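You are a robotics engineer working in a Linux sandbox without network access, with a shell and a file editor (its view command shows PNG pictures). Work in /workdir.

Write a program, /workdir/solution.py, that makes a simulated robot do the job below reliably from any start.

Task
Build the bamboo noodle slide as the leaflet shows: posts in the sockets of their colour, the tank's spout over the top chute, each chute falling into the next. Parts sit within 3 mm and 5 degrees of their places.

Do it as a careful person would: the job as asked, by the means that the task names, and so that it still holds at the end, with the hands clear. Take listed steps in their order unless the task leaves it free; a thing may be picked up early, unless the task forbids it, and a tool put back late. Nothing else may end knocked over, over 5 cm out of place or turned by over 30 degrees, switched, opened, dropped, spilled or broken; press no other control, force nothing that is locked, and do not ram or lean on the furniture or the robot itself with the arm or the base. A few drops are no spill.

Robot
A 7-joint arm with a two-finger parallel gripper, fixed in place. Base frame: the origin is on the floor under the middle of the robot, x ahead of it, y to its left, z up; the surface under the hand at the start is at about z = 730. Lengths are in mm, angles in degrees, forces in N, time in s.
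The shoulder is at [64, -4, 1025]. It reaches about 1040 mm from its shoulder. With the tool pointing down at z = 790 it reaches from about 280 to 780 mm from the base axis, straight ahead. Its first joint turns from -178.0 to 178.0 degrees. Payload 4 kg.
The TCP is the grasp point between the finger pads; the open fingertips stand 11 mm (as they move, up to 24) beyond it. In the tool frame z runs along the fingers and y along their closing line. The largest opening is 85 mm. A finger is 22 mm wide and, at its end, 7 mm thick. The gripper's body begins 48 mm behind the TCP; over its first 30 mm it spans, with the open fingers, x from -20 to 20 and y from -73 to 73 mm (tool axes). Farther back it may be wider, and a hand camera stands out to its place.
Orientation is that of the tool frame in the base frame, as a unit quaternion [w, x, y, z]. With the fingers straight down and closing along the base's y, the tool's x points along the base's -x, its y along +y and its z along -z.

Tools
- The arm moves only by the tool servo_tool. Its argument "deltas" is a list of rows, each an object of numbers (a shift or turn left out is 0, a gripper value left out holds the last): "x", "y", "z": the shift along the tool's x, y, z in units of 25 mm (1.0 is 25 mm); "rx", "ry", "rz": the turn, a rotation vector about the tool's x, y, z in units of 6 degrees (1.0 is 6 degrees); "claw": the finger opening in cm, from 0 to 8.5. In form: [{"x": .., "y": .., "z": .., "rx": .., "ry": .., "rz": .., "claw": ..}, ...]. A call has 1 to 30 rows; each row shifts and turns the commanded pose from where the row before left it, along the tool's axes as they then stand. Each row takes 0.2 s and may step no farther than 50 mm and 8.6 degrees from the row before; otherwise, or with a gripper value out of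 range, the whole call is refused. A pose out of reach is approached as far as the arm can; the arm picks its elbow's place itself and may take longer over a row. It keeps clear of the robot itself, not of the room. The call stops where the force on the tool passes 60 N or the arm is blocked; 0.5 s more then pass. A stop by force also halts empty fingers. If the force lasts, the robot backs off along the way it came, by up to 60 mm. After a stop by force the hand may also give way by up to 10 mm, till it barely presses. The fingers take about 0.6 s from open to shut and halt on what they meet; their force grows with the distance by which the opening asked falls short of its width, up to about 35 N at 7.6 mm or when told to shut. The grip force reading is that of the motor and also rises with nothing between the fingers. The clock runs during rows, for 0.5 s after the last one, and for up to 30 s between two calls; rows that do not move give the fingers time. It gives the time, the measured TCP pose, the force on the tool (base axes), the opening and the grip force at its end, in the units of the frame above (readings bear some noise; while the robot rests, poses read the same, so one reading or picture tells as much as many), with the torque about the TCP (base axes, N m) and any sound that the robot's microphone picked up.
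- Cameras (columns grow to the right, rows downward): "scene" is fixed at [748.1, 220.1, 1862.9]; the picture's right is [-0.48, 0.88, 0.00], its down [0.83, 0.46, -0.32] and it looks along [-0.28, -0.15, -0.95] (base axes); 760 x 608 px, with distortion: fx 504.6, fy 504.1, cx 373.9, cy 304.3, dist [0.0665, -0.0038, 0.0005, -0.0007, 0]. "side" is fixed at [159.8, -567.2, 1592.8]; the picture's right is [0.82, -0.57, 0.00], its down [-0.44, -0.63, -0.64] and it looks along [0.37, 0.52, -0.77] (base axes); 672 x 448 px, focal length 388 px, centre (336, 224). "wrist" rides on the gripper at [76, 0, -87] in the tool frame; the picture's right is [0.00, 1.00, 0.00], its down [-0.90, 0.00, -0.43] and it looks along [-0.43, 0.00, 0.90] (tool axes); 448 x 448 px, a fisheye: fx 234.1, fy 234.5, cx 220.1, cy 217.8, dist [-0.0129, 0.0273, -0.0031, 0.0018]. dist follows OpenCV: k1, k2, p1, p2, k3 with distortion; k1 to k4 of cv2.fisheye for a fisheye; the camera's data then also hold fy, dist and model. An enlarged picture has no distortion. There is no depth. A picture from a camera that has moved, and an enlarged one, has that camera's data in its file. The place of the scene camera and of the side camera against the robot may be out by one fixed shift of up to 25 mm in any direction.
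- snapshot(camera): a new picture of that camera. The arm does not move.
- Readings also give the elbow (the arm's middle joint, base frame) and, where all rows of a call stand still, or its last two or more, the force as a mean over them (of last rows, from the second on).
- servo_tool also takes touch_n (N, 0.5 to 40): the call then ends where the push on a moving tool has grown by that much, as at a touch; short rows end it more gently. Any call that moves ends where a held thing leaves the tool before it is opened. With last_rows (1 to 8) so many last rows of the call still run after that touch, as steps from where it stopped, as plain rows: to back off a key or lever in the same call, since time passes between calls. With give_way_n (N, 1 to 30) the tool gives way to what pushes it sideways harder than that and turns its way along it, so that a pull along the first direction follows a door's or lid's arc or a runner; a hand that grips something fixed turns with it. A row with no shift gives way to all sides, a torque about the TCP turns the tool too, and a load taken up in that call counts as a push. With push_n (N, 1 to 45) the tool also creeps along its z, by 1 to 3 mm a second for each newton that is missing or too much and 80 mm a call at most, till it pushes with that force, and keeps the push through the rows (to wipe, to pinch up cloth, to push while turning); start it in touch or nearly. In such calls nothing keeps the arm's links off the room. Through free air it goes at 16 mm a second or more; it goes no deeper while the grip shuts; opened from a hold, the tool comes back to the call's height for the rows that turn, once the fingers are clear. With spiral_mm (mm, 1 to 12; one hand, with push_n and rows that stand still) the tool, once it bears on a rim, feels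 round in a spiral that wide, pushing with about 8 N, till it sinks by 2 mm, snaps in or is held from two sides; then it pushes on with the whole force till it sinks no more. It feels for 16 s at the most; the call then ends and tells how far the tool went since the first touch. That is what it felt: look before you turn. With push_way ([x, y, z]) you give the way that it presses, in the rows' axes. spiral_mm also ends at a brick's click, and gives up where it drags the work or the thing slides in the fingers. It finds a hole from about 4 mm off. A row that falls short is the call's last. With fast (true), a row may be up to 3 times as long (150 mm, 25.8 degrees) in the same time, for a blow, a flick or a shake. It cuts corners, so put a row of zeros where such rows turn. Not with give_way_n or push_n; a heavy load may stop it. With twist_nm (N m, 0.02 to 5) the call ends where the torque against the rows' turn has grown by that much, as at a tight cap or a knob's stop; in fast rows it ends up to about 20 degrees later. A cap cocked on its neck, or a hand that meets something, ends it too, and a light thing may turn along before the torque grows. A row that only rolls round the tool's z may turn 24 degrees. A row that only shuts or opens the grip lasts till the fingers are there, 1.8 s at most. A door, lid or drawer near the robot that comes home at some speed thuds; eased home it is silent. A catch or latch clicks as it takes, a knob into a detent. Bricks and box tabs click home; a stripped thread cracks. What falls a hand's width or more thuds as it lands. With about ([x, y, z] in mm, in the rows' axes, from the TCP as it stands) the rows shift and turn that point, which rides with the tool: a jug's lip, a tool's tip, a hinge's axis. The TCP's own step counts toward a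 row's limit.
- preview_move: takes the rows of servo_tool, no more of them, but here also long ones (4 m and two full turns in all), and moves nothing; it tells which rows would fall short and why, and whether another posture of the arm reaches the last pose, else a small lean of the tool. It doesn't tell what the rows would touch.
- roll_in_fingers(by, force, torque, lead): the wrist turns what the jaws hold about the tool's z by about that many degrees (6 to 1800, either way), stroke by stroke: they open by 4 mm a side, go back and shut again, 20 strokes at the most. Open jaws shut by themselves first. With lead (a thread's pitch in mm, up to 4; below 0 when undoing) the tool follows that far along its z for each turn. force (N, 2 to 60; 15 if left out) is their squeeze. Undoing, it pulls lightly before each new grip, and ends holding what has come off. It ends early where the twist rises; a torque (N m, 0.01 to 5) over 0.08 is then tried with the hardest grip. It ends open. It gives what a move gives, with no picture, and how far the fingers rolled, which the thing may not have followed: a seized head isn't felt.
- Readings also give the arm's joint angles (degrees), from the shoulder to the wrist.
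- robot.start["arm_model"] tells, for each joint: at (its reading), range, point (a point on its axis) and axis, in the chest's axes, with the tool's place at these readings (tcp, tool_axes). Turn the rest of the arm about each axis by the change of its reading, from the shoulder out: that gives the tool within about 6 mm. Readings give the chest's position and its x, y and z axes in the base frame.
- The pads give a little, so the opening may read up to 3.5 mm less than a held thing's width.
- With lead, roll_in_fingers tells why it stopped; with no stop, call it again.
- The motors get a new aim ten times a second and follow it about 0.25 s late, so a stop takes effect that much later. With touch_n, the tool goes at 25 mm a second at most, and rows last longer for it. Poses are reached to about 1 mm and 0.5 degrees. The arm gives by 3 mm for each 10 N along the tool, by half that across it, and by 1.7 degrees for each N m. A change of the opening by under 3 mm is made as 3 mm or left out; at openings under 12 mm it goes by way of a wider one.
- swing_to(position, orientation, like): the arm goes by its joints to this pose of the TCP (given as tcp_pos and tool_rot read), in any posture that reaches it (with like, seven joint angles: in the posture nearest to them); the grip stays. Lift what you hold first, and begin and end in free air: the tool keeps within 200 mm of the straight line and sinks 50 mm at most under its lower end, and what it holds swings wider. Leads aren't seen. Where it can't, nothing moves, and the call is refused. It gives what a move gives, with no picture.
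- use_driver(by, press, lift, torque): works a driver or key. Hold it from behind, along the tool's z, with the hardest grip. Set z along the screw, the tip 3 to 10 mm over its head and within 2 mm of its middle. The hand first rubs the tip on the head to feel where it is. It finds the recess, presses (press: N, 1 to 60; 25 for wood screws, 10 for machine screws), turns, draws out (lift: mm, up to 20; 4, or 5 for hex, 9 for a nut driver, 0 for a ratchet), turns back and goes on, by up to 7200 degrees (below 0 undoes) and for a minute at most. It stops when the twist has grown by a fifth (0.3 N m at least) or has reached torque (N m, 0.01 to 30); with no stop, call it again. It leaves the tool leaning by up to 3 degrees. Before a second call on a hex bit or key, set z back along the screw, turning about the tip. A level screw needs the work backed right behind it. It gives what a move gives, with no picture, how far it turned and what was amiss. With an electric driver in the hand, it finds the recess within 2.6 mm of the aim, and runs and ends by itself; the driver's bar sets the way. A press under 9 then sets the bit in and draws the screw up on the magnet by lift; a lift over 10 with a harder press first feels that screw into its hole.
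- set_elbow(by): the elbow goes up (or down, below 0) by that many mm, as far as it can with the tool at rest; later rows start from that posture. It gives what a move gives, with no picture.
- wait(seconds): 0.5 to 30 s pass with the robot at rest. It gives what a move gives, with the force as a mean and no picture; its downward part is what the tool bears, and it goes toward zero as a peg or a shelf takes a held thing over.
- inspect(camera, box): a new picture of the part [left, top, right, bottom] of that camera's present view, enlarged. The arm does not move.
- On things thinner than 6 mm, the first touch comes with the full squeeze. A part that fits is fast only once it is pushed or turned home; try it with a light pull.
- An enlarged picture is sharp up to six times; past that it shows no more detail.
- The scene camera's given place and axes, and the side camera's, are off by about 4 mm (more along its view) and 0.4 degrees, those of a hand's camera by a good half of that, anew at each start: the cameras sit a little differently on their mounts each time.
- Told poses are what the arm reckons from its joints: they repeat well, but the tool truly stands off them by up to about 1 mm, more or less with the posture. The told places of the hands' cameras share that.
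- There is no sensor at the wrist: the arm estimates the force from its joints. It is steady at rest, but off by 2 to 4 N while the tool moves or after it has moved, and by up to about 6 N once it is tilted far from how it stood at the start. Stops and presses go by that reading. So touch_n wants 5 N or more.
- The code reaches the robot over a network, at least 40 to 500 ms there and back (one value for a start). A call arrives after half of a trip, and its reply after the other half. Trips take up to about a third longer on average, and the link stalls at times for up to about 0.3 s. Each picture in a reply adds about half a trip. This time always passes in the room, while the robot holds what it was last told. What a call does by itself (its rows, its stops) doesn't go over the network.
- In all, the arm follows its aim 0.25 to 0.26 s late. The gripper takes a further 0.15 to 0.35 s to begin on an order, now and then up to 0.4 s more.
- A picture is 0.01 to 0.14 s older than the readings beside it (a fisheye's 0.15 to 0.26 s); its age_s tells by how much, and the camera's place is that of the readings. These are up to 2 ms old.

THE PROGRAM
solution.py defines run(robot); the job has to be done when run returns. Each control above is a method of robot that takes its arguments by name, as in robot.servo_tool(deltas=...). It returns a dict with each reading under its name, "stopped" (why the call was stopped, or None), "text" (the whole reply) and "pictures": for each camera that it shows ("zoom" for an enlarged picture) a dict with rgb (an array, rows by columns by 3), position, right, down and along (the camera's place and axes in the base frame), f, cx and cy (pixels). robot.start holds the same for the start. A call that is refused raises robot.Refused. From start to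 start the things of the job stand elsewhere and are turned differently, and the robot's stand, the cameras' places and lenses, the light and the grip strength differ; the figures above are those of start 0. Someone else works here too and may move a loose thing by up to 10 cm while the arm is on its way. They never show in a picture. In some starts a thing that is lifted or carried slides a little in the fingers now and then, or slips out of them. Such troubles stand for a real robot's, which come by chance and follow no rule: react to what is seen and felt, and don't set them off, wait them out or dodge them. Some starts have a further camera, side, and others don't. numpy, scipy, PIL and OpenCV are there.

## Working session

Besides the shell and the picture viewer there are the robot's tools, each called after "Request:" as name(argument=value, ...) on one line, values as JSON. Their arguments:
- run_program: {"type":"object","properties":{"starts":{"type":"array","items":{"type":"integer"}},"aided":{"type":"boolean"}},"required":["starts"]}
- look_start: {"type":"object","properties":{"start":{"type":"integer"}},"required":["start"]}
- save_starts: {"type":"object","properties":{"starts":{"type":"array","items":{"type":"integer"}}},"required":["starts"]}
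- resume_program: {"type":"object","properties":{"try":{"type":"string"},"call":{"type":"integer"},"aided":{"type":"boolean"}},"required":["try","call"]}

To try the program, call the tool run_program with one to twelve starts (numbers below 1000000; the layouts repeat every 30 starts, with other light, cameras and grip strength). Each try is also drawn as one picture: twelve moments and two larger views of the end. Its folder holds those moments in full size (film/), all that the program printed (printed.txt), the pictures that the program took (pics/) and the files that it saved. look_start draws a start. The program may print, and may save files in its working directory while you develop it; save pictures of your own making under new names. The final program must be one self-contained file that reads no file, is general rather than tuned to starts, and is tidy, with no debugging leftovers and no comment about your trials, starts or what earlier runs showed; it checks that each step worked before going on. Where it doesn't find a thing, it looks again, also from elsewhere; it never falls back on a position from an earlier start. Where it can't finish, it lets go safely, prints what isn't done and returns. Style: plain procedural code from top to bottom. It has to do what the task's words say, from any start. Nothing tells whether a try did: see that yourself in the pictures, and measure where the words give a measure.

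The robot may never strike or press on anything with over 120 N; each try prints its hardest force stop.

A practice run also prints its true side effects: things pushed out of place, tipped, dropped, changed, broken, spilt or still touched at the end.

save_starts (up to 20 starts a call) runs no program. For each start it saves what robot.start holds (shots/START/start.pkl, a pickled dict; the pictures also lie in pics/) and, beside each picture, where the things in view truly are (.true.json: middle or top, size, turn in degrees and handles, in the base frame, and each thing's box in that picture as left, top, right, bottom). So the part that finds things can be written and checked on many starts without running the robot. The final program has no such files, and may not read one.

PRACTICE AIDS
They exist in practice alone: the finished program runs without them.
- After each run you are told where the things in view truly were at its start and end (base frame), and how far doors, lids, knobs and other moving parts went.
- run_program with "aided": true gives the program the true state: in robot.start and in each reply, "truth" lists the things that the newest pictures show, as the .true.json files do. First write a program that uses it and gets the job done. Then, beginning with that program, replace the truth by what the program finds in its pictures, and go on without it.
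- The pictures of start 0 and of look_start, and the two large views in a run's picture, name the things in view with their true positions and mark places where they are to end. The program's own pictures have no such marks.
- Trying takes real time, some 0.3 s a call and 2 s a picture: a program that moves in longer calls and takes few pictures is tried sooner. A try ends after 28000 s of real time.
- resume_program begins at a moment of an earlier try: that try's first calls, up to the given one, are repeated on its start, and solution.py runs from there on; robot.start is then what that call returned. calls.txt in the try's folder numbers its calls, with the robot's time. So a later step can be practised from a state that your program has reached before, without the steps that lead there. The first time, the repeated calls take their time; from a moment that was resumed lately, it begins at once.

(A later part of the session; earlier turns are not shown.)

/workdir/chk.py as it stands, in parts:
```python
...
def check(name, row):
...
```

Request:
run_program(starts=[732,765,797,829,847,881,927,951,976,1004], aided=false)

```text
start 732: the program ran to its end; ended at 1561 s after 995 calls; force stops 0; side effects: none; picture: runs/030_start732/film.png
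truly, at the start (base frame, mm): noodle slide board middle [512.0, 89.0, 752.0], turned -89.0 degrees; short bamboo post middle [339.0, 175.0, 758.0], turned -175.0 degrees; short bamboo post middle [704.0, 272.0, 758.0], turned -156.0 degrees; medium bamboo post middle [401.0, 364.0, 784.0], turned -161.0 degrees; medium bamboo post middle [450.0, 308.0, 784.0], turned 118.0 degrees; long bamboo post middle [694.0, 64.0, 808.0], turned 73.0 degrees; long bamboo post middle [583.0, 545.0, 808.0], turned -131.0 degrees; tank bamboo post middle [457.0, 443.0, 836.0], turned -165.0 degrees; bamboo chute middle [523.0, 385.0, 758.0], turned -87.0 degrees; bamboo chute middle [600.0, 396.0, 758.0], turned -90.0 degrees; bamboo chute middle [862.0, 304.0, 758.0], turned 165.0 degrees; bamboo water tank middle [345.0, -378.0, 760.0], turned 108.0 degrees; tank lid middle [444.0, -323.0, 744.0], turned 63.0 degrees; catch tub middle [429.0, -189.0, 751.0], turned 97.0 degrees; bamboo sieve middle [555.0, -167.0, 746.0], turned -89.0 degrees; dipping cup middle [575.0, -433.0, 754.0], turned 134.0 degrees
truly, at the end (base frame, mm): noodle slide board middle [512.0, 89.0, 752.0], turned -89.0 degrees; short bamboo post middle [433.0, 86.0, 778.0], turned -129.0 degrees; short bamboo post middle [434.0, -14.0, 778.0], turned 174.0 degrees; medium bamboo post middle [489.0, -37.0, 803.0], turned -159.0 degrees; medium bamboo post middle [589.0, -36.0, 803.0], turned 119.0 degrees; long bamboo post middle [610.0, 125.0, 828.0], turned 105.0 degrees; long bamboo post middle [611.0, 25.0, 828.0], turned -102.0 degrees; tank bamboo post middle [609.0, 217.0, 856.0], turned 165.0 degrees; bamboo chute middle [433.0, 34.0, 823.0], turned 91.0 degrees; bamboo chute middle [540.0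, -36.0, 873.0], turned -180.0 degrees; bamboo chute middle [610.0, 76.0, 923.0], turned -89.0 degrees; bamboo water tank middle [610.0, 200.0, 980.0], turned -89.0 degrees; tank lid middle [610.0, 217.0, 1017.0], turned 124.0 degrees; catch tub middle [437.0, 167.0, 771.0], turned 142.0 degrees; bamboo sieve middle [437.0, 167.0, 781.0], turned -44.0 degrees; dipping cup middle [537.0, 135.0, 774.0], turned -168.0 degrees
Looking again, since the blue has slipped out.
Looking again, since the blue has slipped out.
The noodle slide is built.

start 765: the program ran to its end; ended at 1152 s after 747 calls; force stops 0; side effects: none; picture: runs/030_start765/film.png
truly, at the start (base frame, mm): noodle slide board middle [515.0, -13.0, 752.0], turned -85.0 degrees; short bamboo post middle [448.0, 346.0, 758.0], turned 10.0 degrees; short bamboo post middle [539.0, 446.0, 758.0], turned -127.0 degrees; medium bamboo post middle [377.0, 316.0, 784.0], turned -146.0 degrees; medium bamboo post middle [427.0, 246.0, 784.0], turned 162.0 degrees; long bamboo post middle [342.0, 386.0, 808.0], turned -106.0 degrees; long bamboo post middle [464.0, 495.0, 808.0], turned 114.0 degrees; tank bamboo post middle [415.0, 419.0, 836.0], turned 81.0 degrees; bamboo chute middle [516.0, 286.0, 758.0], turned -92.0 degrees; bamboo chute middle [606.0, 319.0, 758.0], turned -93.0 degrees; bamboo chute middle [882.0, 111.0, 758.0], turned 131.0 degrees; bamboo water tank middle [389.0, -512.0, 760.0], turned 61.0 degrees; tank lid middle [541.0, -538.0, 744.0], turned -116.0 degrees; catch tub middle [428.0, -302.0, 751.0], turned -15.0 degrees; bamboo sieve middle [577.0, -313.0, 746.0], turned -91.0 degrees; dipping cup middle [636.0, -422.0, 754.0], turned -99.0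 degrees
truly, at the end (base frame, mm): noodle slide board middle [515.0, -13.0, 752.0], turned -85.0 degrees; short bamboo post middle [436.0, -22.0, 778.0], turned -29.0 degrees; short bamboo post middle [444.0, -121.0, 778.0], turned 108.0 degrees; medium bamboo post middle [501.0, -140.0, 803.0], turned -127.0 degrees; medium bamboo post middle [601.0, -132.0, 803.0], turned 120.0 degrees; long bamboo post middle [610.0, 30.0, 828.0], turned -129.0 degrees; long bamboo post middle [619.0, -70.0, 828.0], turned -16.0 degrees; tank bamboo post middle [602.0, 121.0, 856.0], turned 53.0 degrees; bamboo chute middle [553.0, -136.0, 873.0], turned -175.0 degrees; bamboo chute middle [440.0, -72.0, 823.0], turned 95.0 degrees; bamboo chute middle [615.0, -19.0, 923.0], turned -85.0 degrees; bamboo water tank middle [604.0, 104.0, 980.0], turned -85.0 degrees; tank lid middle [603.0, 121.0, 1017.0], turned -69.0 degrees; catch tub middle [434.0, 59.0, 771.0], turned 36.0 degrees; bamboo sieve middle [434.0, 58.0, 781.0], turned -55.0 degrees; dipping cup middle [536.0, 33.0, 774.0], turned -154.0 degrees
The noodle slide is built.

start 797: the program ran to its end; ended at 1617 s after 903 calls; force stops 0; side effects: none; picture: runs/030_start797/film.png
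truly, at the start (base frame, mm): noodle slide board middle [526.0, -17.0, 752.0], turned -91.0 degrees; short bamboo post middle [426.0, 207.0, 758.0], turned -40.0 degrees; short bamboo post middle [709.0, 119.0, 758.0], turned -40.0 degrees; medium bamboo post middle [423.0, 466.0, 784.0], turned -123.0 degrees; medium bamboo post middle [363.0, 449.0, 784.0], turned 52.0 degrees; long bamboo post middle [450.0, 289.0, 808.0], turned -118.0 degrees; long bamboo post middle [347.0, 195.0, 808.0], turned 131.0 degrees; tank bamboo post middle [411.0, 358.0, 836.0], turned 53.0 degrees; bamboo chute middle [516.0, 271.0, 758.0], turned -88.0 degrees; bamboo chute middle [623.0, 403.0, 758.0], turned -98.0 degrees; bamboo chute middle [812.0, 214.0, 758.0], turned -2.0 degrees; bamboo water tank middle [380.0, -435.0, 760.0], turned 78.0 degrees; tank lid middle [547.0, -428.0, 744.0], turned 7.0 degrees; catch tub middle [390.0, -293.0, 751.0], turned 157.0 degrees; bamboo sieve middle [570.0, -299.0, 746.0], turned -84.0 degrees; dipping cup middle [480.0, -546.0, 754.0], turned -77.0 degrees
truly, at the end (base frame, mm): noodle slide board middle [526.0, -17.0, 752.0], turned -91.0 degrees; short bamboo post middle [446.0, -18.0, 778.0], turned -134.0 degrees; short bamboo post middle [444.0, -118.0, 778.0], turned -74.0 degrees; medium bamboo post middle [599.0, -144.0, 803.0], turned 176.0 degrees; medium bamboo post middle [499.0, -142.0, 803.0], turned -10.0 degrees; long bamboo post middle [625.0, 17.0, 828.0], turned -115.0 degrees; long bamboo post middle [623.0, -83.0, 828.0], turned -1.0 degrees; tank bamboo post middle [626.0, 108.0, 856.0], turned 124.0 degrees; bamboo chute middle [551.0, -143.0, 873.0], turned 179.0 degrees; bamboo chute middle [445.0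, -69.0, 823.0], turned 89.0 degrees; bamboo chute middle [624.0, -32.0, 923.0], turned -91.0 degrees; bamboo water tank middle [626.0, 91.0, 980.0], turned -91.0 degrees; tank lid middle [627.0, 108.0, 1017.0], turned 66.0 degrees; catch tub middle [452.0, 62.0, 771.0], turned -155.0 degrees; bamboo sieve middle [452.0, 62.0, 781.0], turned -51.0 degrees; dipping cup middle [551.0, 27.0, 774.0], turned -30.0 degrees
Looking again, since the white has slipped out.
Looking again, since the chute isn't where it was.
Looking again, since the tank has slipped out.
The noodle slide is built.

start 829: the program ran to its end; ended at 1157 s after 738 calls; force stops 0; side effects: none; picture: runs/030_start829/film.png
truly, at the start (base frame, mm): noodle slide board middle [548.0, 99.0, 752.0], turned -94.0 degrees; short bamboo post middle [385.0, 542.0, 758.0], turned 148.0 degrees; short bamboo post middle [428.0, 330.0, 758.0], turned -3.0 degrees; medium bamboo post middle [455.0, 448.0, 784.0], turned 50.0 degrees; medium bamboo post middle [600.0, 548.0, 784.0], turned 92.0 degrees; long bamboo post middle [368.0, 332.0, 808.0], turned 128.0 degrees; long bamboo post middle [749.0, 140.0, 808.0], turned 111.0 degrees; tank bamboo post middle [715.0, 343.0, 836.0], turned 74.0 degrees; bamboo chute middle [530.0, 415.0, 758.0], turned -95.0 degrees; bamboo chute middle [616.0, 393.0, 758.0], turned -87.0 degrees; bamboo chute middle [891.0, 323.0, 758.0], turned 7.0 degrees; bamboo water tank middle [440.0, -477.0, 760.0], turned -107.0 degrees; tank lid middle [682.0, -336.0, 744.0], turned 67.0 degrees; catch tub middle [415.0, -186.0, 751.0], turned -135.0 degrees; bamboo sieve middle [573.0, -197.0, 746.0], turned -94.0 degrees; dipping cup middle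 [576.0, -351.0, 754.0], turned 42.0 degrees
truly, at the end (base frame, mm): noodle slide board middle [548.0, 99.0, 752.0], turned -94.0 degrees; short bamboo post middle [462.0, 1.0, 778.0], turned 84.0 degrees; short bamboo post middle [468.0, 101.0, 778.0], turned 11.0 degrees; medium bamboo post middle [616.0, -31.0, 803.0], turned -1.0 degrees; medium bamboo post middle [516.0, -25.0, 803.0], turned -120.0 degrees; long bamboo post middle [648.0, 127.0, 828.0], turned 109.0 degrees; long bamboo post middle [643.0, 28.0, 828.0], turned -83.0 degrees; tank bamboo post middle [654.0, 219.0, 856.0], turned 69.0 degrees; bamboo chute middle [567.0, -28.0, 873.0], turned 176.0 degrees; bamboo chute middle [465.0, 50.0, 823.0], turned 86.0 degrees; bamboo chute middle [645.0, 79.0, 923.0], turned -94.0 degrees; bamboo water tank middle [654.0, 202.0, 980.0], turned -93.0 degrees; tank lid middle [655.0, 219.0, 1017.0], turned 124.0 degrees; catch tub middle [479.0, 182.0, 771.0], turned -94.0 degrees; bamboo sieve middle [478.0, 184.0, 781.0], turned -54.0 degrees; dipping cup middle [557.0, 58.0, 774.0], turned 96.0 degrees
The noodle slide is built.

start 847: the program ran to its end; ended at 1221 s after 779 calls; force stops 0; side effects: none; picture: runs/030_start847/film.png
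truly, at the start (base frame, mm): noodle slide board middle [525.0, 25.0, 752.0], turned 176.0 degrees; short bamboo post middle [300.0, 219.0, 758.0], turned 175.0 degrees; short bamboo post middle [317.0, 135.0, 758.0], turned 27.0 degrees; medium bamboo post middle [358.0, 229.0, 784.0], turned -130.0 degrees; medium bamboo post middle [450.0, 237.0, 784.0], turned 139.0 degrees; long bamboo post middle [730.0, 225.0, 808.0], turned 82.0 degrees; long bamboo post middle [408.0, 524.0, 808.0], turned 23.0 degrees; tank bamboo post middle [322.0, 283.0, 836.0], turned 169.0 degrees; bamboo chute middle [478.0, 386.0, 758.0], turned -93.0 degrees; bamboo chute middle [556.0, 363.0, 758.0], turned -90.0 degrees; bamboo chute middle [653.0, 368.0, 758.0], turned -112.0 degrees; bamboo water tank middle [450.0, -435.0, 760.0], turned -104.0 degrees; tank lid middle [363.0, -344.0, 744.0], turned -10.0 degrees; catch tub middle [386.0, -233.0, 751.0], turned -84.0 degrees; bamboo sieve middle [527.0, -232.0, 746.0], turned -1.0 degrees; dipping cup middle [581.0, -475.0, 754.0], turned -6.0 degrees
truly, at the end (base frame, mm): noodle slide board middle [525.0, 25.0, 752.0], turned 176.0 degrees; short bamboo post middle [528.0, 105.0, 778.0], turned 155.0 degrees; short bamboo post middle [429.0, 111.0, 778.0], turned 39.0 degrees; medium bamboo post middle [396.0, -42.0, 803.0], turned -166.0 degrees; medium bamboo post middle [402.0, 58.0, 803.0], turned -158.0 degrees; long bamboo post middle [455.0, -69.0, 828.0], turned -52.0 degrees; long bamboo post middle [554.0, -75.0, 828.0], turned -70.0 degrees; tank bamboo post middle [646.0, -81.0, 856.0], turned 126.0 degrees; bamboo chute middle [505.0, -72.0, 923.0], turned 176.0 degrees; bamboo chute middle [399.0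, 7.0, 873.0], turned 86.0 degrees; bamboo chute middle [477.0, 108.0, 823.0], turned -4.0 degrees; bamboo water tank middle [629.0, -81.0, 980.0], turned 177.0 degrees; tank lid middle [645.0, -82.0, 1017.0], turned 31.0 degrees; catch tub middle [609.0, 95.0, 771.0], turned -42.0 degrees; bamboo sieve middle [609.0, 94.0, 781.0], turned 11.0 degrees; dipping cup middle [484.0, 15.0, 774.0], turned 36.0 degrees
The noodle slide is built.

start 881: the program ran to its end; ended at 1290 s after 877 calls; force stops 0; side effects: none; picture: runs/030_start881/film.png
truly, at the start (base frame, mm): noodle slide board middle [596.0, 33.0, 752.0], turned 88.0 degrees; short bamboo post middle [394.0, 190.0, 758.0], turned 145.0 degrees; short bamboo post middle [581.0, 326.0, 758.0], turned -93.0 degrees; medium bamboo post middle [458.0, 242.0, 784.0], turned 55.0 degrees; medium bamboo post middle [454.0, 334.0, 784.0], turned -41.0 degrees; long bamboo post middle [357.0, 534.0, 808.0], turned -139.0 degrees; long bamboo post middle [403.0, 80.0, 808.0], turned 25.0 degrees; tank bamboo post middle [378.0, 258.0, 836.0], turned 28.0 degrees; bamboo chute middle [523.0, 346.0, 758.0], turned -90.0 degrees; bamboo chute middle [683.0, 433.0, 758.0], turned -179.0 degrees; bamboo chute middle [754.0, 351.0, 758.0], turned -173.0 degrees; bamboo water tank middle [420.0, -418.0, 760.0], turned -153.0 degrees; tank lid middle [388.0, -96.0, 744.0], turned -33.0 degrees; catch tub middle [419.0, -250.0, 751.0], turned -67.0 degrees; bamboo sieve middle [553.0, -213.0, 746.0], turned -178.0 degrees; dipping cup middle [755.0, -421.0, 754.0], turned 40.0 degrees
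truly, at the end (base frame, mm): noodle slide board middle [596.0, 33.0, 752.0], turned 88.0 degrees; short bamboo post middle [676.0, 32.0, 778.0], turned -38.0 degrees; short bamboo post middle [680.0, 131.0, 778.0], turned -86.0 degrees; medium bamboo post middle [526.0, 161.0, 803.0], turned 36.0 degrees; medium bamboo post middle [626.0, 157.0, 803.0], turned -90.0 degrees; long bamboo post middle [497.0, 2.0, 828.0], turned -153.0 degrees; long bamboo post middle [500.0, 102.0, 828.0], turned 103.0 degrees; tank bamboo post middle [493.0, -90.0, 856.0], turned -31.0 degrees; bamboo chute middle [575.0, 159.0, 873.0], turned -2.0 degrees; bamboo chute middle [678.0, 82.0, 823.0], turned -92.0 degrees; bamboo chute middle [498.0, 51.0, 923.0], turned 88.0 degrees; bamboo water tank middle [494.0, -74.0, 980.0], turned 88.0 degrees; tank lid middle [493.0, -91.0, 1017.0], turned -21.0 degrees; catch tub middle [668.0, -49.0, 771.0], turned -39.0 degrees; bamboo sieve middle [669.0, -50.0, 781.0], turned -166.0 degrees; dipping cup middle [585.0, 74.0, 774.0], turned -114.0 degrees
Looking again, since the blue isn't where it was.
Looking again, since the tank doesn't sit right.
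The noodle slide is built.

start 927: the program ran to its end; ended at 1274 s after 813 calls; force stops 0; side effects: none; picture: runs/030_start927/film.png
truly, at the start (base frame, mm): noodle slide board middle [611.0, -34.0, 752.0], turned 176.0 degrees; short bamboo post middle [562.0, 148.0, 758.0], turned 27.0 degrees; short bamboo post middle [469.0, 149.0, 758.0], turned 38.0 degrees; medium bamboo post middle [437.0, 361.0, 784.0], turned 110.0 degrees; medium bamboo post middle [408.0, 462.0, 784.0], turned -131.0 degrees; long bamboo post middle [597.0, 456.0, 808.0], turned 81.0 degrees; long bamboo post middle [509.0, 357.0, 808.0], turned -32.0 degrees; tank bamboo post middle [470.0, 296.0, 836.0], turned -125.0 degrees; bamboo chute middle [580.0, 300.0, 758.0], turned -87.0 degrees; bamboo chute middle [700.0, 270.0, 758.0], turned -95.0 degrees; bamboo chute middle [874.0, 196.0, 758.0], turned 119.0 degrees; bamboo water tank middle [472.0, -371.0, 760.0], turned 37.0 degrees; tank lid middle [639.0, -425.0, 744.0], turned 105.0 degrees; catch tub middle [456.0, -252.0, 751.0], turned -89.0 degrees; bamboo sieve middle [621.0, -252.0, 746.0], turned -176.0 degrees; dipping cup middle [431.0, -474.0, 754.0], turned -169.0 degrees
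truly, at the end (base frame, mm): noodle slide board middle [611.0, -34.0, 752.0], turned 176.0 degrees; short bamboo post middle [514.0, 53.0, 778.0], turned -9.0 degrees; short bamboo post middle [615.0, 45.0, 778.0], turned -13.0 degrees; medium bamboo post middle [487.0, -1.0, 803.0], turned -117.0 degrees; medium bamboo post middle [480.0, -101.0, 803.0], turned 150.0 degrees; long bamboo post middle [539.0, -128.0, 828.0], turned -89.0 degrees; long bamboo post middle [639.0, -135.0, 828.0], turned -110.0 degrees; tank bamboo post middle [730.0, -141.0, 856.0], turned -59.0 degrees; bamboo chute middle [564.0, 49.0, 823.0], turned -4.0 degrees; bamboo chute middle [484.0, -52.0, 873.0], turned 86.0 degrees; bamboo chute middle [590.0, -132.0, 923.0], turned 176.0 degrees; bamboo water tank middle [713.0, -140.0, 980.0], turned 176.0 degrees; tank lid middle [729.0, -141.0, 1017.0], turned 116.0 degrees; catch tub middle [695.0, 34.0, 771.0], turned -44.0 degrees; bamboo sieve middle [695.0, 33.0, 781.0], turned -166.0 degrees; dipping cup middle [653.0, -63.0, 774.0], turned -78.0 degrees
The noodle slide is built.

start 951: the program ran to its end; ended at 1619 s after 828 calls; force stops 0; side effects: none; picture: runs/030_start951/film.png
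truly, at the start (base frame, mm): noodle slide board middle [433.0, 173.0, 752.0], turned -92.0 degrees; short bamboo post middle [339.0, 493.0, 758.0], turned 136.0 degrees; short bamboo post middle [293.0, 416.0, 758.0], turned -100.0 degrees; medium bamboo post middle [346.0, 399.0, 784.0], turned 72.0 degrees; medium bamboo post middle [439.0, 619.0, 784.0], turned 145.0 degrees; long bamboo post middle [615.0, 452.0, 808.0], turned 66.0 degrees; long bamboo post middle [338.0, 627.0, 808.0], turned -83.0 degrees; tank bamboo post middle [338.0, 572.0, 836.0], turned -143.0 degrees; bamboo chute middle [491.0, 473.0, 758.0], turned -68.0 degrees; bamboo chute middle [719.0, 250.0, 758.0], turned -114.0 degrees; bamboo chute middle [773.0, 501.0, 758.0], turned -43.0 degrees; bamboo water tank middle [496.0, -385.0, 760.0], turned -143.0 degrees; tank lid middle [528.0, -233.0, 744.0], turned 100.0 degrees; catch tub middle [343.0, -109.0, 751.0], turned 32.0 degrees; bamboo sieve middle [498.0, -106.0, 746.0], turned -16.0 degrees; dipping cup middle [699.0, -295.0, 754.0], turned 168.0 degrees
truly, at the end (base frame, mm): noodle slide board middle [433.0, 173.0, 752.0], turned -92.0 degrees; short bamboo post middle [352.0, 174.0, 778.0], turned -133.0 degrees; short bamboo post middle [349.0, 74.0, 778.0], turned 138.0 degrees; medium bamboo post middle [503.0, 44.0, 803.0], turned 24.0 degrees; medium bamboo post middle [403.0, 49.0, 803.0], turned -152.0 degrees; long bamboo post middle [528.0, 104.0, 828.0], turned -27.0 degrees; long bamboo post middle [532.0, 203.0, 828.0], turned -124.0 degrees; tank bamboo post middle [536.0, 295.0, 856.0], turned 176.0 degrees; bamboo chute middle [350.0, 122.0, 823.0], turned 88.0 degrees; bamboo chute middle [454.0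, 47.0, 873.0], turned 178.0 degrees; bamboo chute middle [531.0, 154.0, 923.0], turned -92.0 degrees; bamboo water tank middle [535.0, 279.0, 980.0], turned -92.0 degrees; tank lid middle [536.0, 295.0, 1017.0], turned 159.0 degrees; catch tub middle [361.0, 255.0, 771.0], turned 88.0 degrees; bamboo sieve middle [361.0, 254.0, 781.0], turned 25.0 degrees; dipping cup middle [459.0, 216.0, 774.0], turned -136.0 degrees
Looking again, since the cup isn't where it was.
The noodle slide is built.

start 976: the program ran to its end; ended at 1196 s after 740 calls; force stops 0; side effects: none; picture: runs/030_start976/film.png
truly, at the start (base frame, mm): noodle slide board middle [523.0, 94.0, 752.0], turned -88.0 degrees; short bamboo post middle [392.0, 517.0, 758.0], turned 74.0 degrees; short bamboo post middle [343.0, 39.0, 758.0], turned 144.0 degrees; medium bamboo post middle [370.0, 589.0, 784.0], turned -156.0 degrees; medium bamboo post middle [408.0, 406.0, 784.0], turned 173.0 degrees; long bamboo post middle [437.0, 455.0, 808.0], turned 177.0 degrees; long bamboo post middle [502.0, 619.0, 808.0], turned -49.0 degrees; tank bamboo post middle [348.0, 237.0, 836.0], turned -6.0 degrees; bamboo chute middle [512.0, 382.0, 758.0], turned -85.0 degrees; bamboo chute middle [597.0, 384.0, 758.0], turned -91.0 degrees; bamboo chute middle [776.0, 269.0, 758.0], turned -109.0 degrees; bamboo water tank middle [395.0, -311.0, 760.0], turned 111.0 degrees; tank lid middle [570.0, -333.0, 744.0], turned 169.0 degrees; catch tub middle [425.0, -173.0, 751.0], turned 170.0 degrees; bamboo sieve middle [567.0, -168.0, 746.0], turned -84.0 degrees; dipping cup middle [426.0, -452.0, 754.0], turned 8.0 degrees
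truly, at the end (base frame, mm): noodle slide board middle [523.0, 94.0, 752.0], turned -88.0 degrees; short bamboo post middle [447.0, -11.0, 778.0], turned -11.0 degrees; short bamboo post middle [443.0, 89.0, 778.0], turned 70.0 degrees; medium bamboo post middle [603.0, -29.0, 803.0], turned 141.0 degrees; medium bamboo post middle [503.0, -32.0, 803.0], turned -96.0 degrees; long bamboo post middle [620.0, 132.0, 828.0], turned 152.0 degrees; long bamboo post middle [623.0, 33.0, 828.0], turned -178.0 degrees; tank bamboo post middle [616.0, 225.0, 856.0], turned -35.0 degrees; bamboo chute middle [554.0, -30.0, 873.0], turned -178.0 degrees; bamboo chute middle [445.0, 38.0, 823.0], turned 92.0 degrees; bamboo chute middle [621.0, 84.0, 923.0], turned -88.0 degrees; bamboo water tank middle [617.0, 208.0, 980.0], turned -88.0 degrees; tank lid middle [617.0, 225.0, 1017.0], turned -25.0 degrees; catch tub middle [445.0, 170.0, 771.0], turned -160.0 degrees; bamboo sieve middle [445.0, 169.0, 781.0], turned -52.0 degrees; dipping cup middle [546.0, 139.0, 774.0], turned 70.0 degrees
The noodle slide is built.

start 1004: the program ran to its end; ended at 1373 s after 752 calls; force stops 0; side effects: none; picture: runs/030_start1004/film.png
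truly, at the start (base frame, mm): noodle slide board middle [468.0, 130.0, 752.0], turned -90.0 degrees; short bamboo post middle [290.0, 175.0, 758.0], turned 83.0 degrees; short bamboo post middle [357.0, 538.0, 758.0], turned 48.0 degrees; medium bamboo post middle [295.0, 468.0, 784.0], turned -144.0 degrees; medium bamboo post middle [341.0, 334.0, 784.0], turned -88.0 degrees; long bamboo post middle [640.0, 296.0, 808.0], turned 138.0 degrees; long bamboo post middle [509.0, 584.0, 808.0], turned -82.0 degrees; tank bamboo post middle [720.0, 358.0, 836.0], turned 105.0 degrees; bamboo chute middle [471.0, 425.0, 758.0], turned -92.0 degrees; bamboo chute middle [548.0, 434.0, 758.0], turned -88.0 degrees; bamboo chute middle [616.0, 497.0, 758.0], turned -90.0 degrees; bamboo water tank middle [373.0, -284.0, 760.0], turned -129.0 degrees; tank lid middle [480.0, -259.0, 744.0], turned 107.0 degrees; catch tub middle [349.0, -124.0, 751.0], turned 90.0 degrees; bamboo sieve middle [498.0, -147.0, 746.0], turned -88.0 degrees; dipping cup middle [567.0, -392.0, 754.0], turned 1.0 degrees
truly, at the end (base frame, mm): noodle slide board middle [468.0, 130.0, 752.0], turned -90.0 degrees; short bamboo post middle [388.0, 128.0, 778.0], turned 100.0 degrees; short bamboo post middle [388.0, 28.0, 778.0], turned -11.0 degrees; medium bamboo post middle [543.0, 4.0, 803.0], turned 150.0 degrees; medium bamboo post middle [443.0, 5.0, 803.0], turned -139.0 degrees; long bamboo post middle [567.0, 165.0, 828.0], turned -168.0 degrees; long bamboo post middle [566.0, 65.0, 828.0], turned 81.0 degrees; tank bamboo post middle [566.0, 257.0, 856.0], turned 103.0 degrees; bamboo chute middle [387.0, 77.0, 823.0], turned 90.0 degrees; bamboo chute middle [494.0, 4.0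, 873.0], turned 180.0 degrees; bamboo chute middle [567.0, 116.0, 923.0], turned -90.0 degrees; bamboo water tank middle [566.0, 240.0, 980.0], turned -90.0 degrees; tank lid middle [566.0, 257.0, 1017.0], turned 167.0 degrees; catch tub middle [393.0, 209.0, 771.0], turned -121.0 degrees; bamboo sieve middle [393.0, 208.0, 781.0], turned -27.0 degrees; dipping cup middle [480.0, 89.0, 774.0], turned 75.0 degrees
The noodle slide is built.
```

```bash
cd /workdir; timeout 120 python endv.py 030 "{732:(512,89,-89),765:(515,-13,-85),797:(526,-17,-91),829:(548,99,-94),847:(525,25,176),881:(596,33,88),927:(611,-34,176),951:(433,173,-92),976:(523,94,-88),1004:(468,130,-90)}"; ls -la /tmp/end.png solution.py; sed -n 1,60p chk.py
```

```text
-rw-r--r-- 1 agent agent 2469726 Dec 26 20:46 /tmp/end.png
-rw-r--r-- 1 agent agent   78577 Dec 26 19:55 solution.py
import sys, numpy as np
import solution_028 as S
def check(name, row):
    (bx,by,bt), rest = row[0], row[1:]
    kinds=['red']*2+['yellow']*2+['blue']*2+['white']+['chute']*3+['tank','lid','tub','sieve','cup']
    best=None
    for dt in np.arange(-0.5,0.51,0.1):
        B=S.shift(bx,by,730)@S.turn('z',bt+dt); e=[]
        for k,p in zip(kinds,rest):
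            c=[(np.linalg.norm(S.apply(B@s.pose,S.model(k).middle)[:2]-p[:2]), B@s.pose) for s in S.STEPS if s.kind==k]
            d,P=min(c,key=lambda x:x[0])
            a=(p[2]-S.angle(P[1,0],P[0,0])+180)%360-180 if len(p)>2 else 0
            e.append((d,abs(a),k))
        t=sum(x[0]**2 for x in e)
        if best is None or t<best[0]: best=t,e
    e=best[1]; print(name,'worst %.1f mm (%s), %.1f deg'%(max(e)[0],max(e)[2],max(x[1] for x in e)))
if __name__=='__main__':
  D={
 120:[(431,52,-92),(347,-47),(351,53),(501,-76),(401,-72),(530,84),(526,-16),(534,176),(528,35,-92),(349,2,88),(453,-74,178),(533,158,-92),(533,175),(359,134),(358,134),(441,12)],
 151:[(468,180,-90),(388,78),(388,178),(543,55),(443,55),(566,115),(566,215),(566,307),(494,55,180),(389,126,90),(567,166,-90),(566,290,-90),(566,307),(393,260),(393,260),(480,139)],
 182:[(468,130,-90),(388,28),(388,128),(543,5),(443,5),(566,65),(566,165),(566,257),(388,77,90),(566,116,-90),(495,5,-180),(566,240,-90),(566,257),(393,209),(393,211),(492,175)],
 213:[(468,180,-90),(388,178),(388,78),(443,55),(543,55),(567,115),(566,215),(566,307),(495,55,180),(566,166,-90),(387,127,90),(567,290,-90),(566,306),(393,259),(393,259),(480,140)],
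 244:[(496,94,-92),(415,95),(412,-6),(466,-30),(566,-35),(595,125),(592,25),(598,217),(518,-33,178),(413,43,88),(593,76,-92),(597,200,-92),(597,217),(424,175),(423,174),(522,137)],
 275:[(558,106,-89),(481,2),(478,102),(636,-17),(536,-19),(658,44),(655,144),(653,236),(588,-18,-179),(479,51,91),(657,95,-89),(653,219,-88),(653,236),(482,183),(482,182),(581,152)],
 306:[(485,-45,-86),(406,-53),(413,-153),(469,-172),(569,-165),(587,-104),(581,-4),(575,88),(584,-53,-86),(521,-169,-176),(409,-104,94),(577,71,-86),(575,88),(406,29),(404,29),(507,1)],
 337:[(525,25,176),(528,106),(428,112),(402,58),(396,-42),(454,-68),(554,-75),(646,-81),(506,-72,176),(399,7,86),(477,109,-4),(629,-80,177),(646,-82),(609,95),(608,93),(485,16)],
 368:[(551,80,-91),(471,80),(469,-20),(523,-45),(623,-47),(647,12),(650,112),(652,204),(649,64,-91),(574,-46,179),(470,29,89),(651,187,-91),(652,204),(478,161),(478,161),(576,124)],
 399:[(518,180,-90),(438,178),(438,78),(493,55),(593,55),(616,115),(616,215),(616,307),(438,127,90),(544,54,-180),(616,166,-90),(616,290,-90),(617,307),(443,259),(443,258),(529,140)],
 430:[(468,80,-90),(388,78),(388,-22),(443,-45),(543,-45),(566,15),(566,115),(566,207),(494,-46,180),(388,27,90),(566,66,-90),(566,190,-90),(566,207),(393,159),(393,158),(493,124)],
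 461:[(596,33,88),(676,32),(680,132),(526,161),(626,157),(497,2),(500,102),(493,-90),(575,159,-2),(678,83,-92),(499,51,88),(494,-74,87),(494,-90),(668,-50),(667,-51),(585,74)]}
  for k,v in D.items(): check(k,[np.array(x,float) for x in v])
```

View /tmp/end.png

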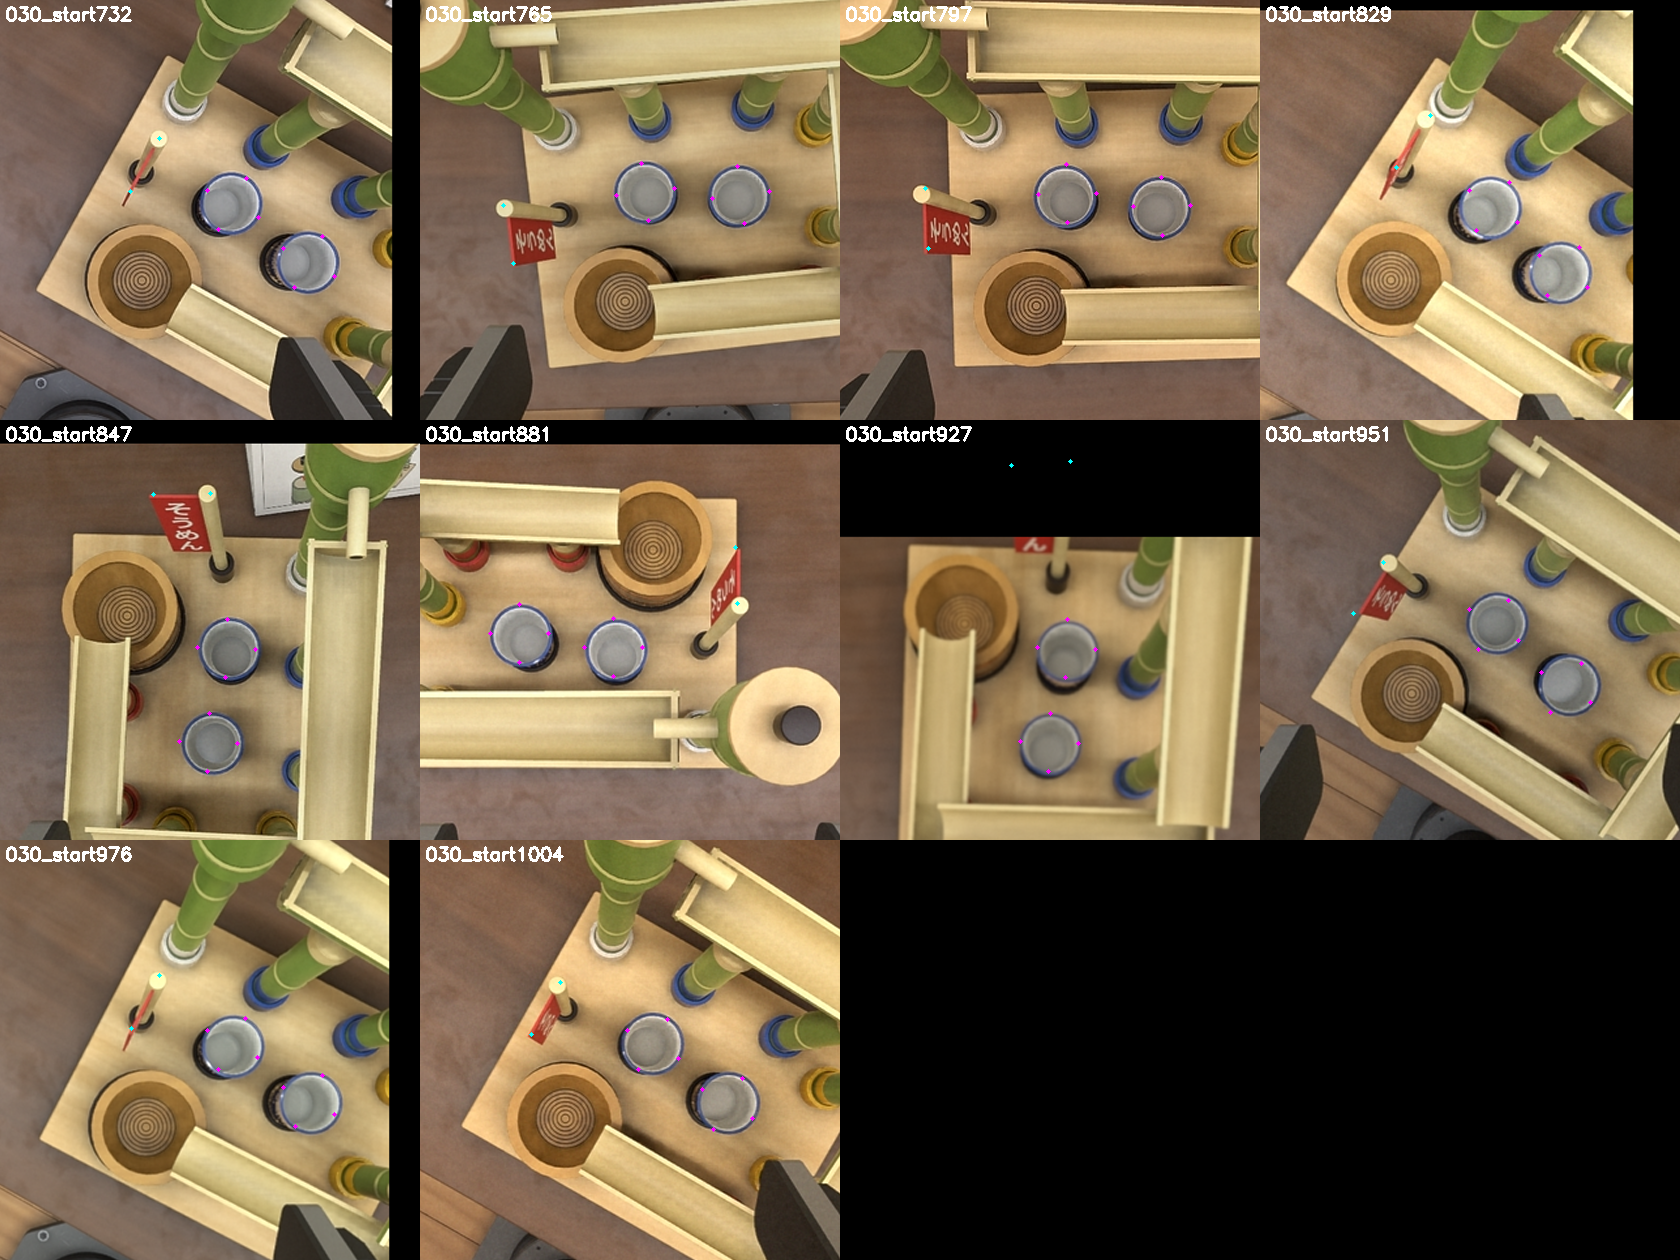

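```bash
cd /workdir; cat > /tmp/c30.py <<'E'
import sys; sys.path.insert(0,'/workdir')
import numpy as np, chk
D={732:[(512,89,-89),(433,86),(434,-14),(489,-37),(589,-36),(610,125),(611,25),(609,217),(433,34,91),(540,-36,-180),(610,76,-89),(610,200,-89),(610,217),(437,167),(437,167),(537,135)],
765:[(515,-13,-85),(436,-22),(444,-121),(501,-140),(601,-132),(610,30),(619,-70),(602,121),(553,-136,-175),(440,-72,95),(615,-19,-85),(604,104,-85),(603,121),(434,59),(434,58),(536,33)],
797:[(526,-17,-91),(446,-18),(444,-118),(599,-144),(499,-142),(625,17),(623,-83),(626,108),(551,-143,179),(445,-69,89),(624,-32,-91),(626,91,-91),(627,108),(452,62),(452,62),(551,27)],
829:[(548,99,-94),(462,1),(468,101),(616,-31),(516,-25),(648,127),(643,28),(654,219),(567,-28,176),(465,50,86),(645,79,-94),(654,202,-93),(655,219),(479,182),(478,184),(557,58)],
847:[(525,25,176),(528,105),(429,111),(396,-42),(402,58),(455,-69),(554,-75),(646,-81),(505,-72,176),(399,7,86),(477,108,-4),(629,-81,177),(645,-82),(609,95),(609,94),(484,15)],
881:[(596,33,88),(676,32),(680,131),(526,161),(626,157),(497,2),(500,102),(493,-90),(575,159,-2),(678,82,-92),(498,51,88),(494,-74,88),(493,-91),(668,-49),(669,-50),(585,74)],
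927:[(611,-34,176),(514,53),(615,45),(487,-1),(480,-101),(539,-128),(639,-135),(730,-141),(564,49,-4),(484,-52,86),(590,-132,176),(713,-140,176),(729,-141),(695,34),(695,33),(653,-63)],
951:[(433,173,-92),(352,174),(349,74),(503,44),(403,49),(528,104),(532,203),(536,295),(350,122,88),(454,47,178),(531,154,-92),(535,279,-92),(536,295),(361,255),(361,254),(459,216)],
976:[(523,94,-88),(447,-11),(443,89),(603,-29),(503,-32),(620,132),(623,33),(616,225),(554,-30,-178),(445,38,92),(621,84,-88),(617,208,-88),(617,225),(445,170),(445,169),(546,139)],
1004:[(468,130,-90),(388,128),(388,28),(543,4),(443,5),(567,165),(566,65),(566,257),(387,77,90),(494,4,180),(567,116,-90),(566,240,-90),(566,257),(393,209),(393,208),(480,89)]}
for k,v in D.items(): chk.check(k,[np.array(x,float) for x in v])
E
timeout 200 python /tmp/c30.py; cat endv.py; python -m py_compile solution.py && echo compiles; grep -nE "open\(|pickle|truth|np\.load|imwrite|imread" solution.py | head; ls -d */*030* 2>/dev/null | head -12
```

```text
732 worst 1.3 mm (lid), 0.6 deg
765 worst 1.6 mm (chute), 0.2 deg
797 worst 1.2 mm (tub), 0.1 deg
829 worst 1.5 mm (tank), 0.6 deg
847 worst 1.3 mm (blue), 0.7 deg
881 worst 1.6 mm (sieve), 0.3 deg
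927 worst 2.0 mm (sieve), 0.2 deg
951 worst 1.5 mm (chute), 0.4 deg
976 worst 1.1 mm (sieve), 0.2 deg
1004 worst 1.1 mm (sieve), 0.1 deg
import sys,glob,os,json,cv2,numpy as np
import solution_028 as S
def load(f):
    c=json.load(open(f[:-4]+'.json')); c['rgb']=cv2.imread(f); return c
def tile(run,board,W=420):
    P=sorted(glob.glob(f'runs/{run}/pics/*zoom.png'),key=lambda f:int(os.path.basename(f).split('_')[0]))[-11:]
    B=S.shift(board[0],board[1],730)@S.turn('z',board[2]); ctr=S.apply(B,np.array([-60,10,70.]))
    best=None
    for f in P:
        c=load(f); X=ctr-np.array(c['position']); u=np.array([X@c['right'],X@c['down']])/(X@c['along'])*c['f']+[c['cx'],c['cy']]
        h=c['rgb'].shape[0]; d=np.linalg.norm(u/h-[0.5,0.4])
        if best is None or d<best[0]: best=d,c,u
    _,c,u=best; im=c['rgb'].copy()
    def pr(Q):
        X=Q-np.array(c['position']); return np.c_[X@c['right'],X@c['down']]/(X@c['along'])[:,None]*c['f']+[c['cx'],c['cy']]
    r=int(c['f']*0.42); M=np.array([[W/(2*r),0,-(u[0]-r)*W/(2*r)],[0,W/(2*r),-(u[1]-r)*W/(2*r)]])
    im=cv2.warpAffine(im,M,(W,W),flags=cv2.INTER_CUBIC)
    F=B@S.STEPS[-1].pose
    for p in pr(S.apply(F,np.array([[0,0,160.],[40,0,155]]))): cv2.circle(im,tuple((M@np.r_[p,1]).round().astype(int).tolist()),2,(255,255,0),-1)
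    for s in S.STEPS[:2]:
        for p in pr(S.apply(B@s.pose,np.array([[26*np.cos(a),26*np.sin(a),48] for a in np.arange(4)*np.pi/2]))): cv2.circle(im,tuple((M@np.r_[p,1]).round().astype(int).tolist()),2,(255,0,255),-1)
    cv2.putText(im,run,(5,20),0,0.6,(255,255,255),2); return im
if __name__=='__main__':
    run=sys.argv[1]; D=eval(sys.argv[2]); ims=[tile(f'{run}_start{k}',v) for k,v in D.items()]; ims+=[0*ims[0]]*(-len(ims)%4)
    cv2.imwrite('/tmp/end.png',np.vstack([np.hstack(ims[i:i+4]) for i in range(0,len(ims),4)]))
compiles
runs/030_start1004
runs/030_start732
runs/030_start765
runs/030_start797
runs/030_start829
runs/030_start847
runs/030_start881
runs/030_start927
runs/030_start951
runs/030_start976
```

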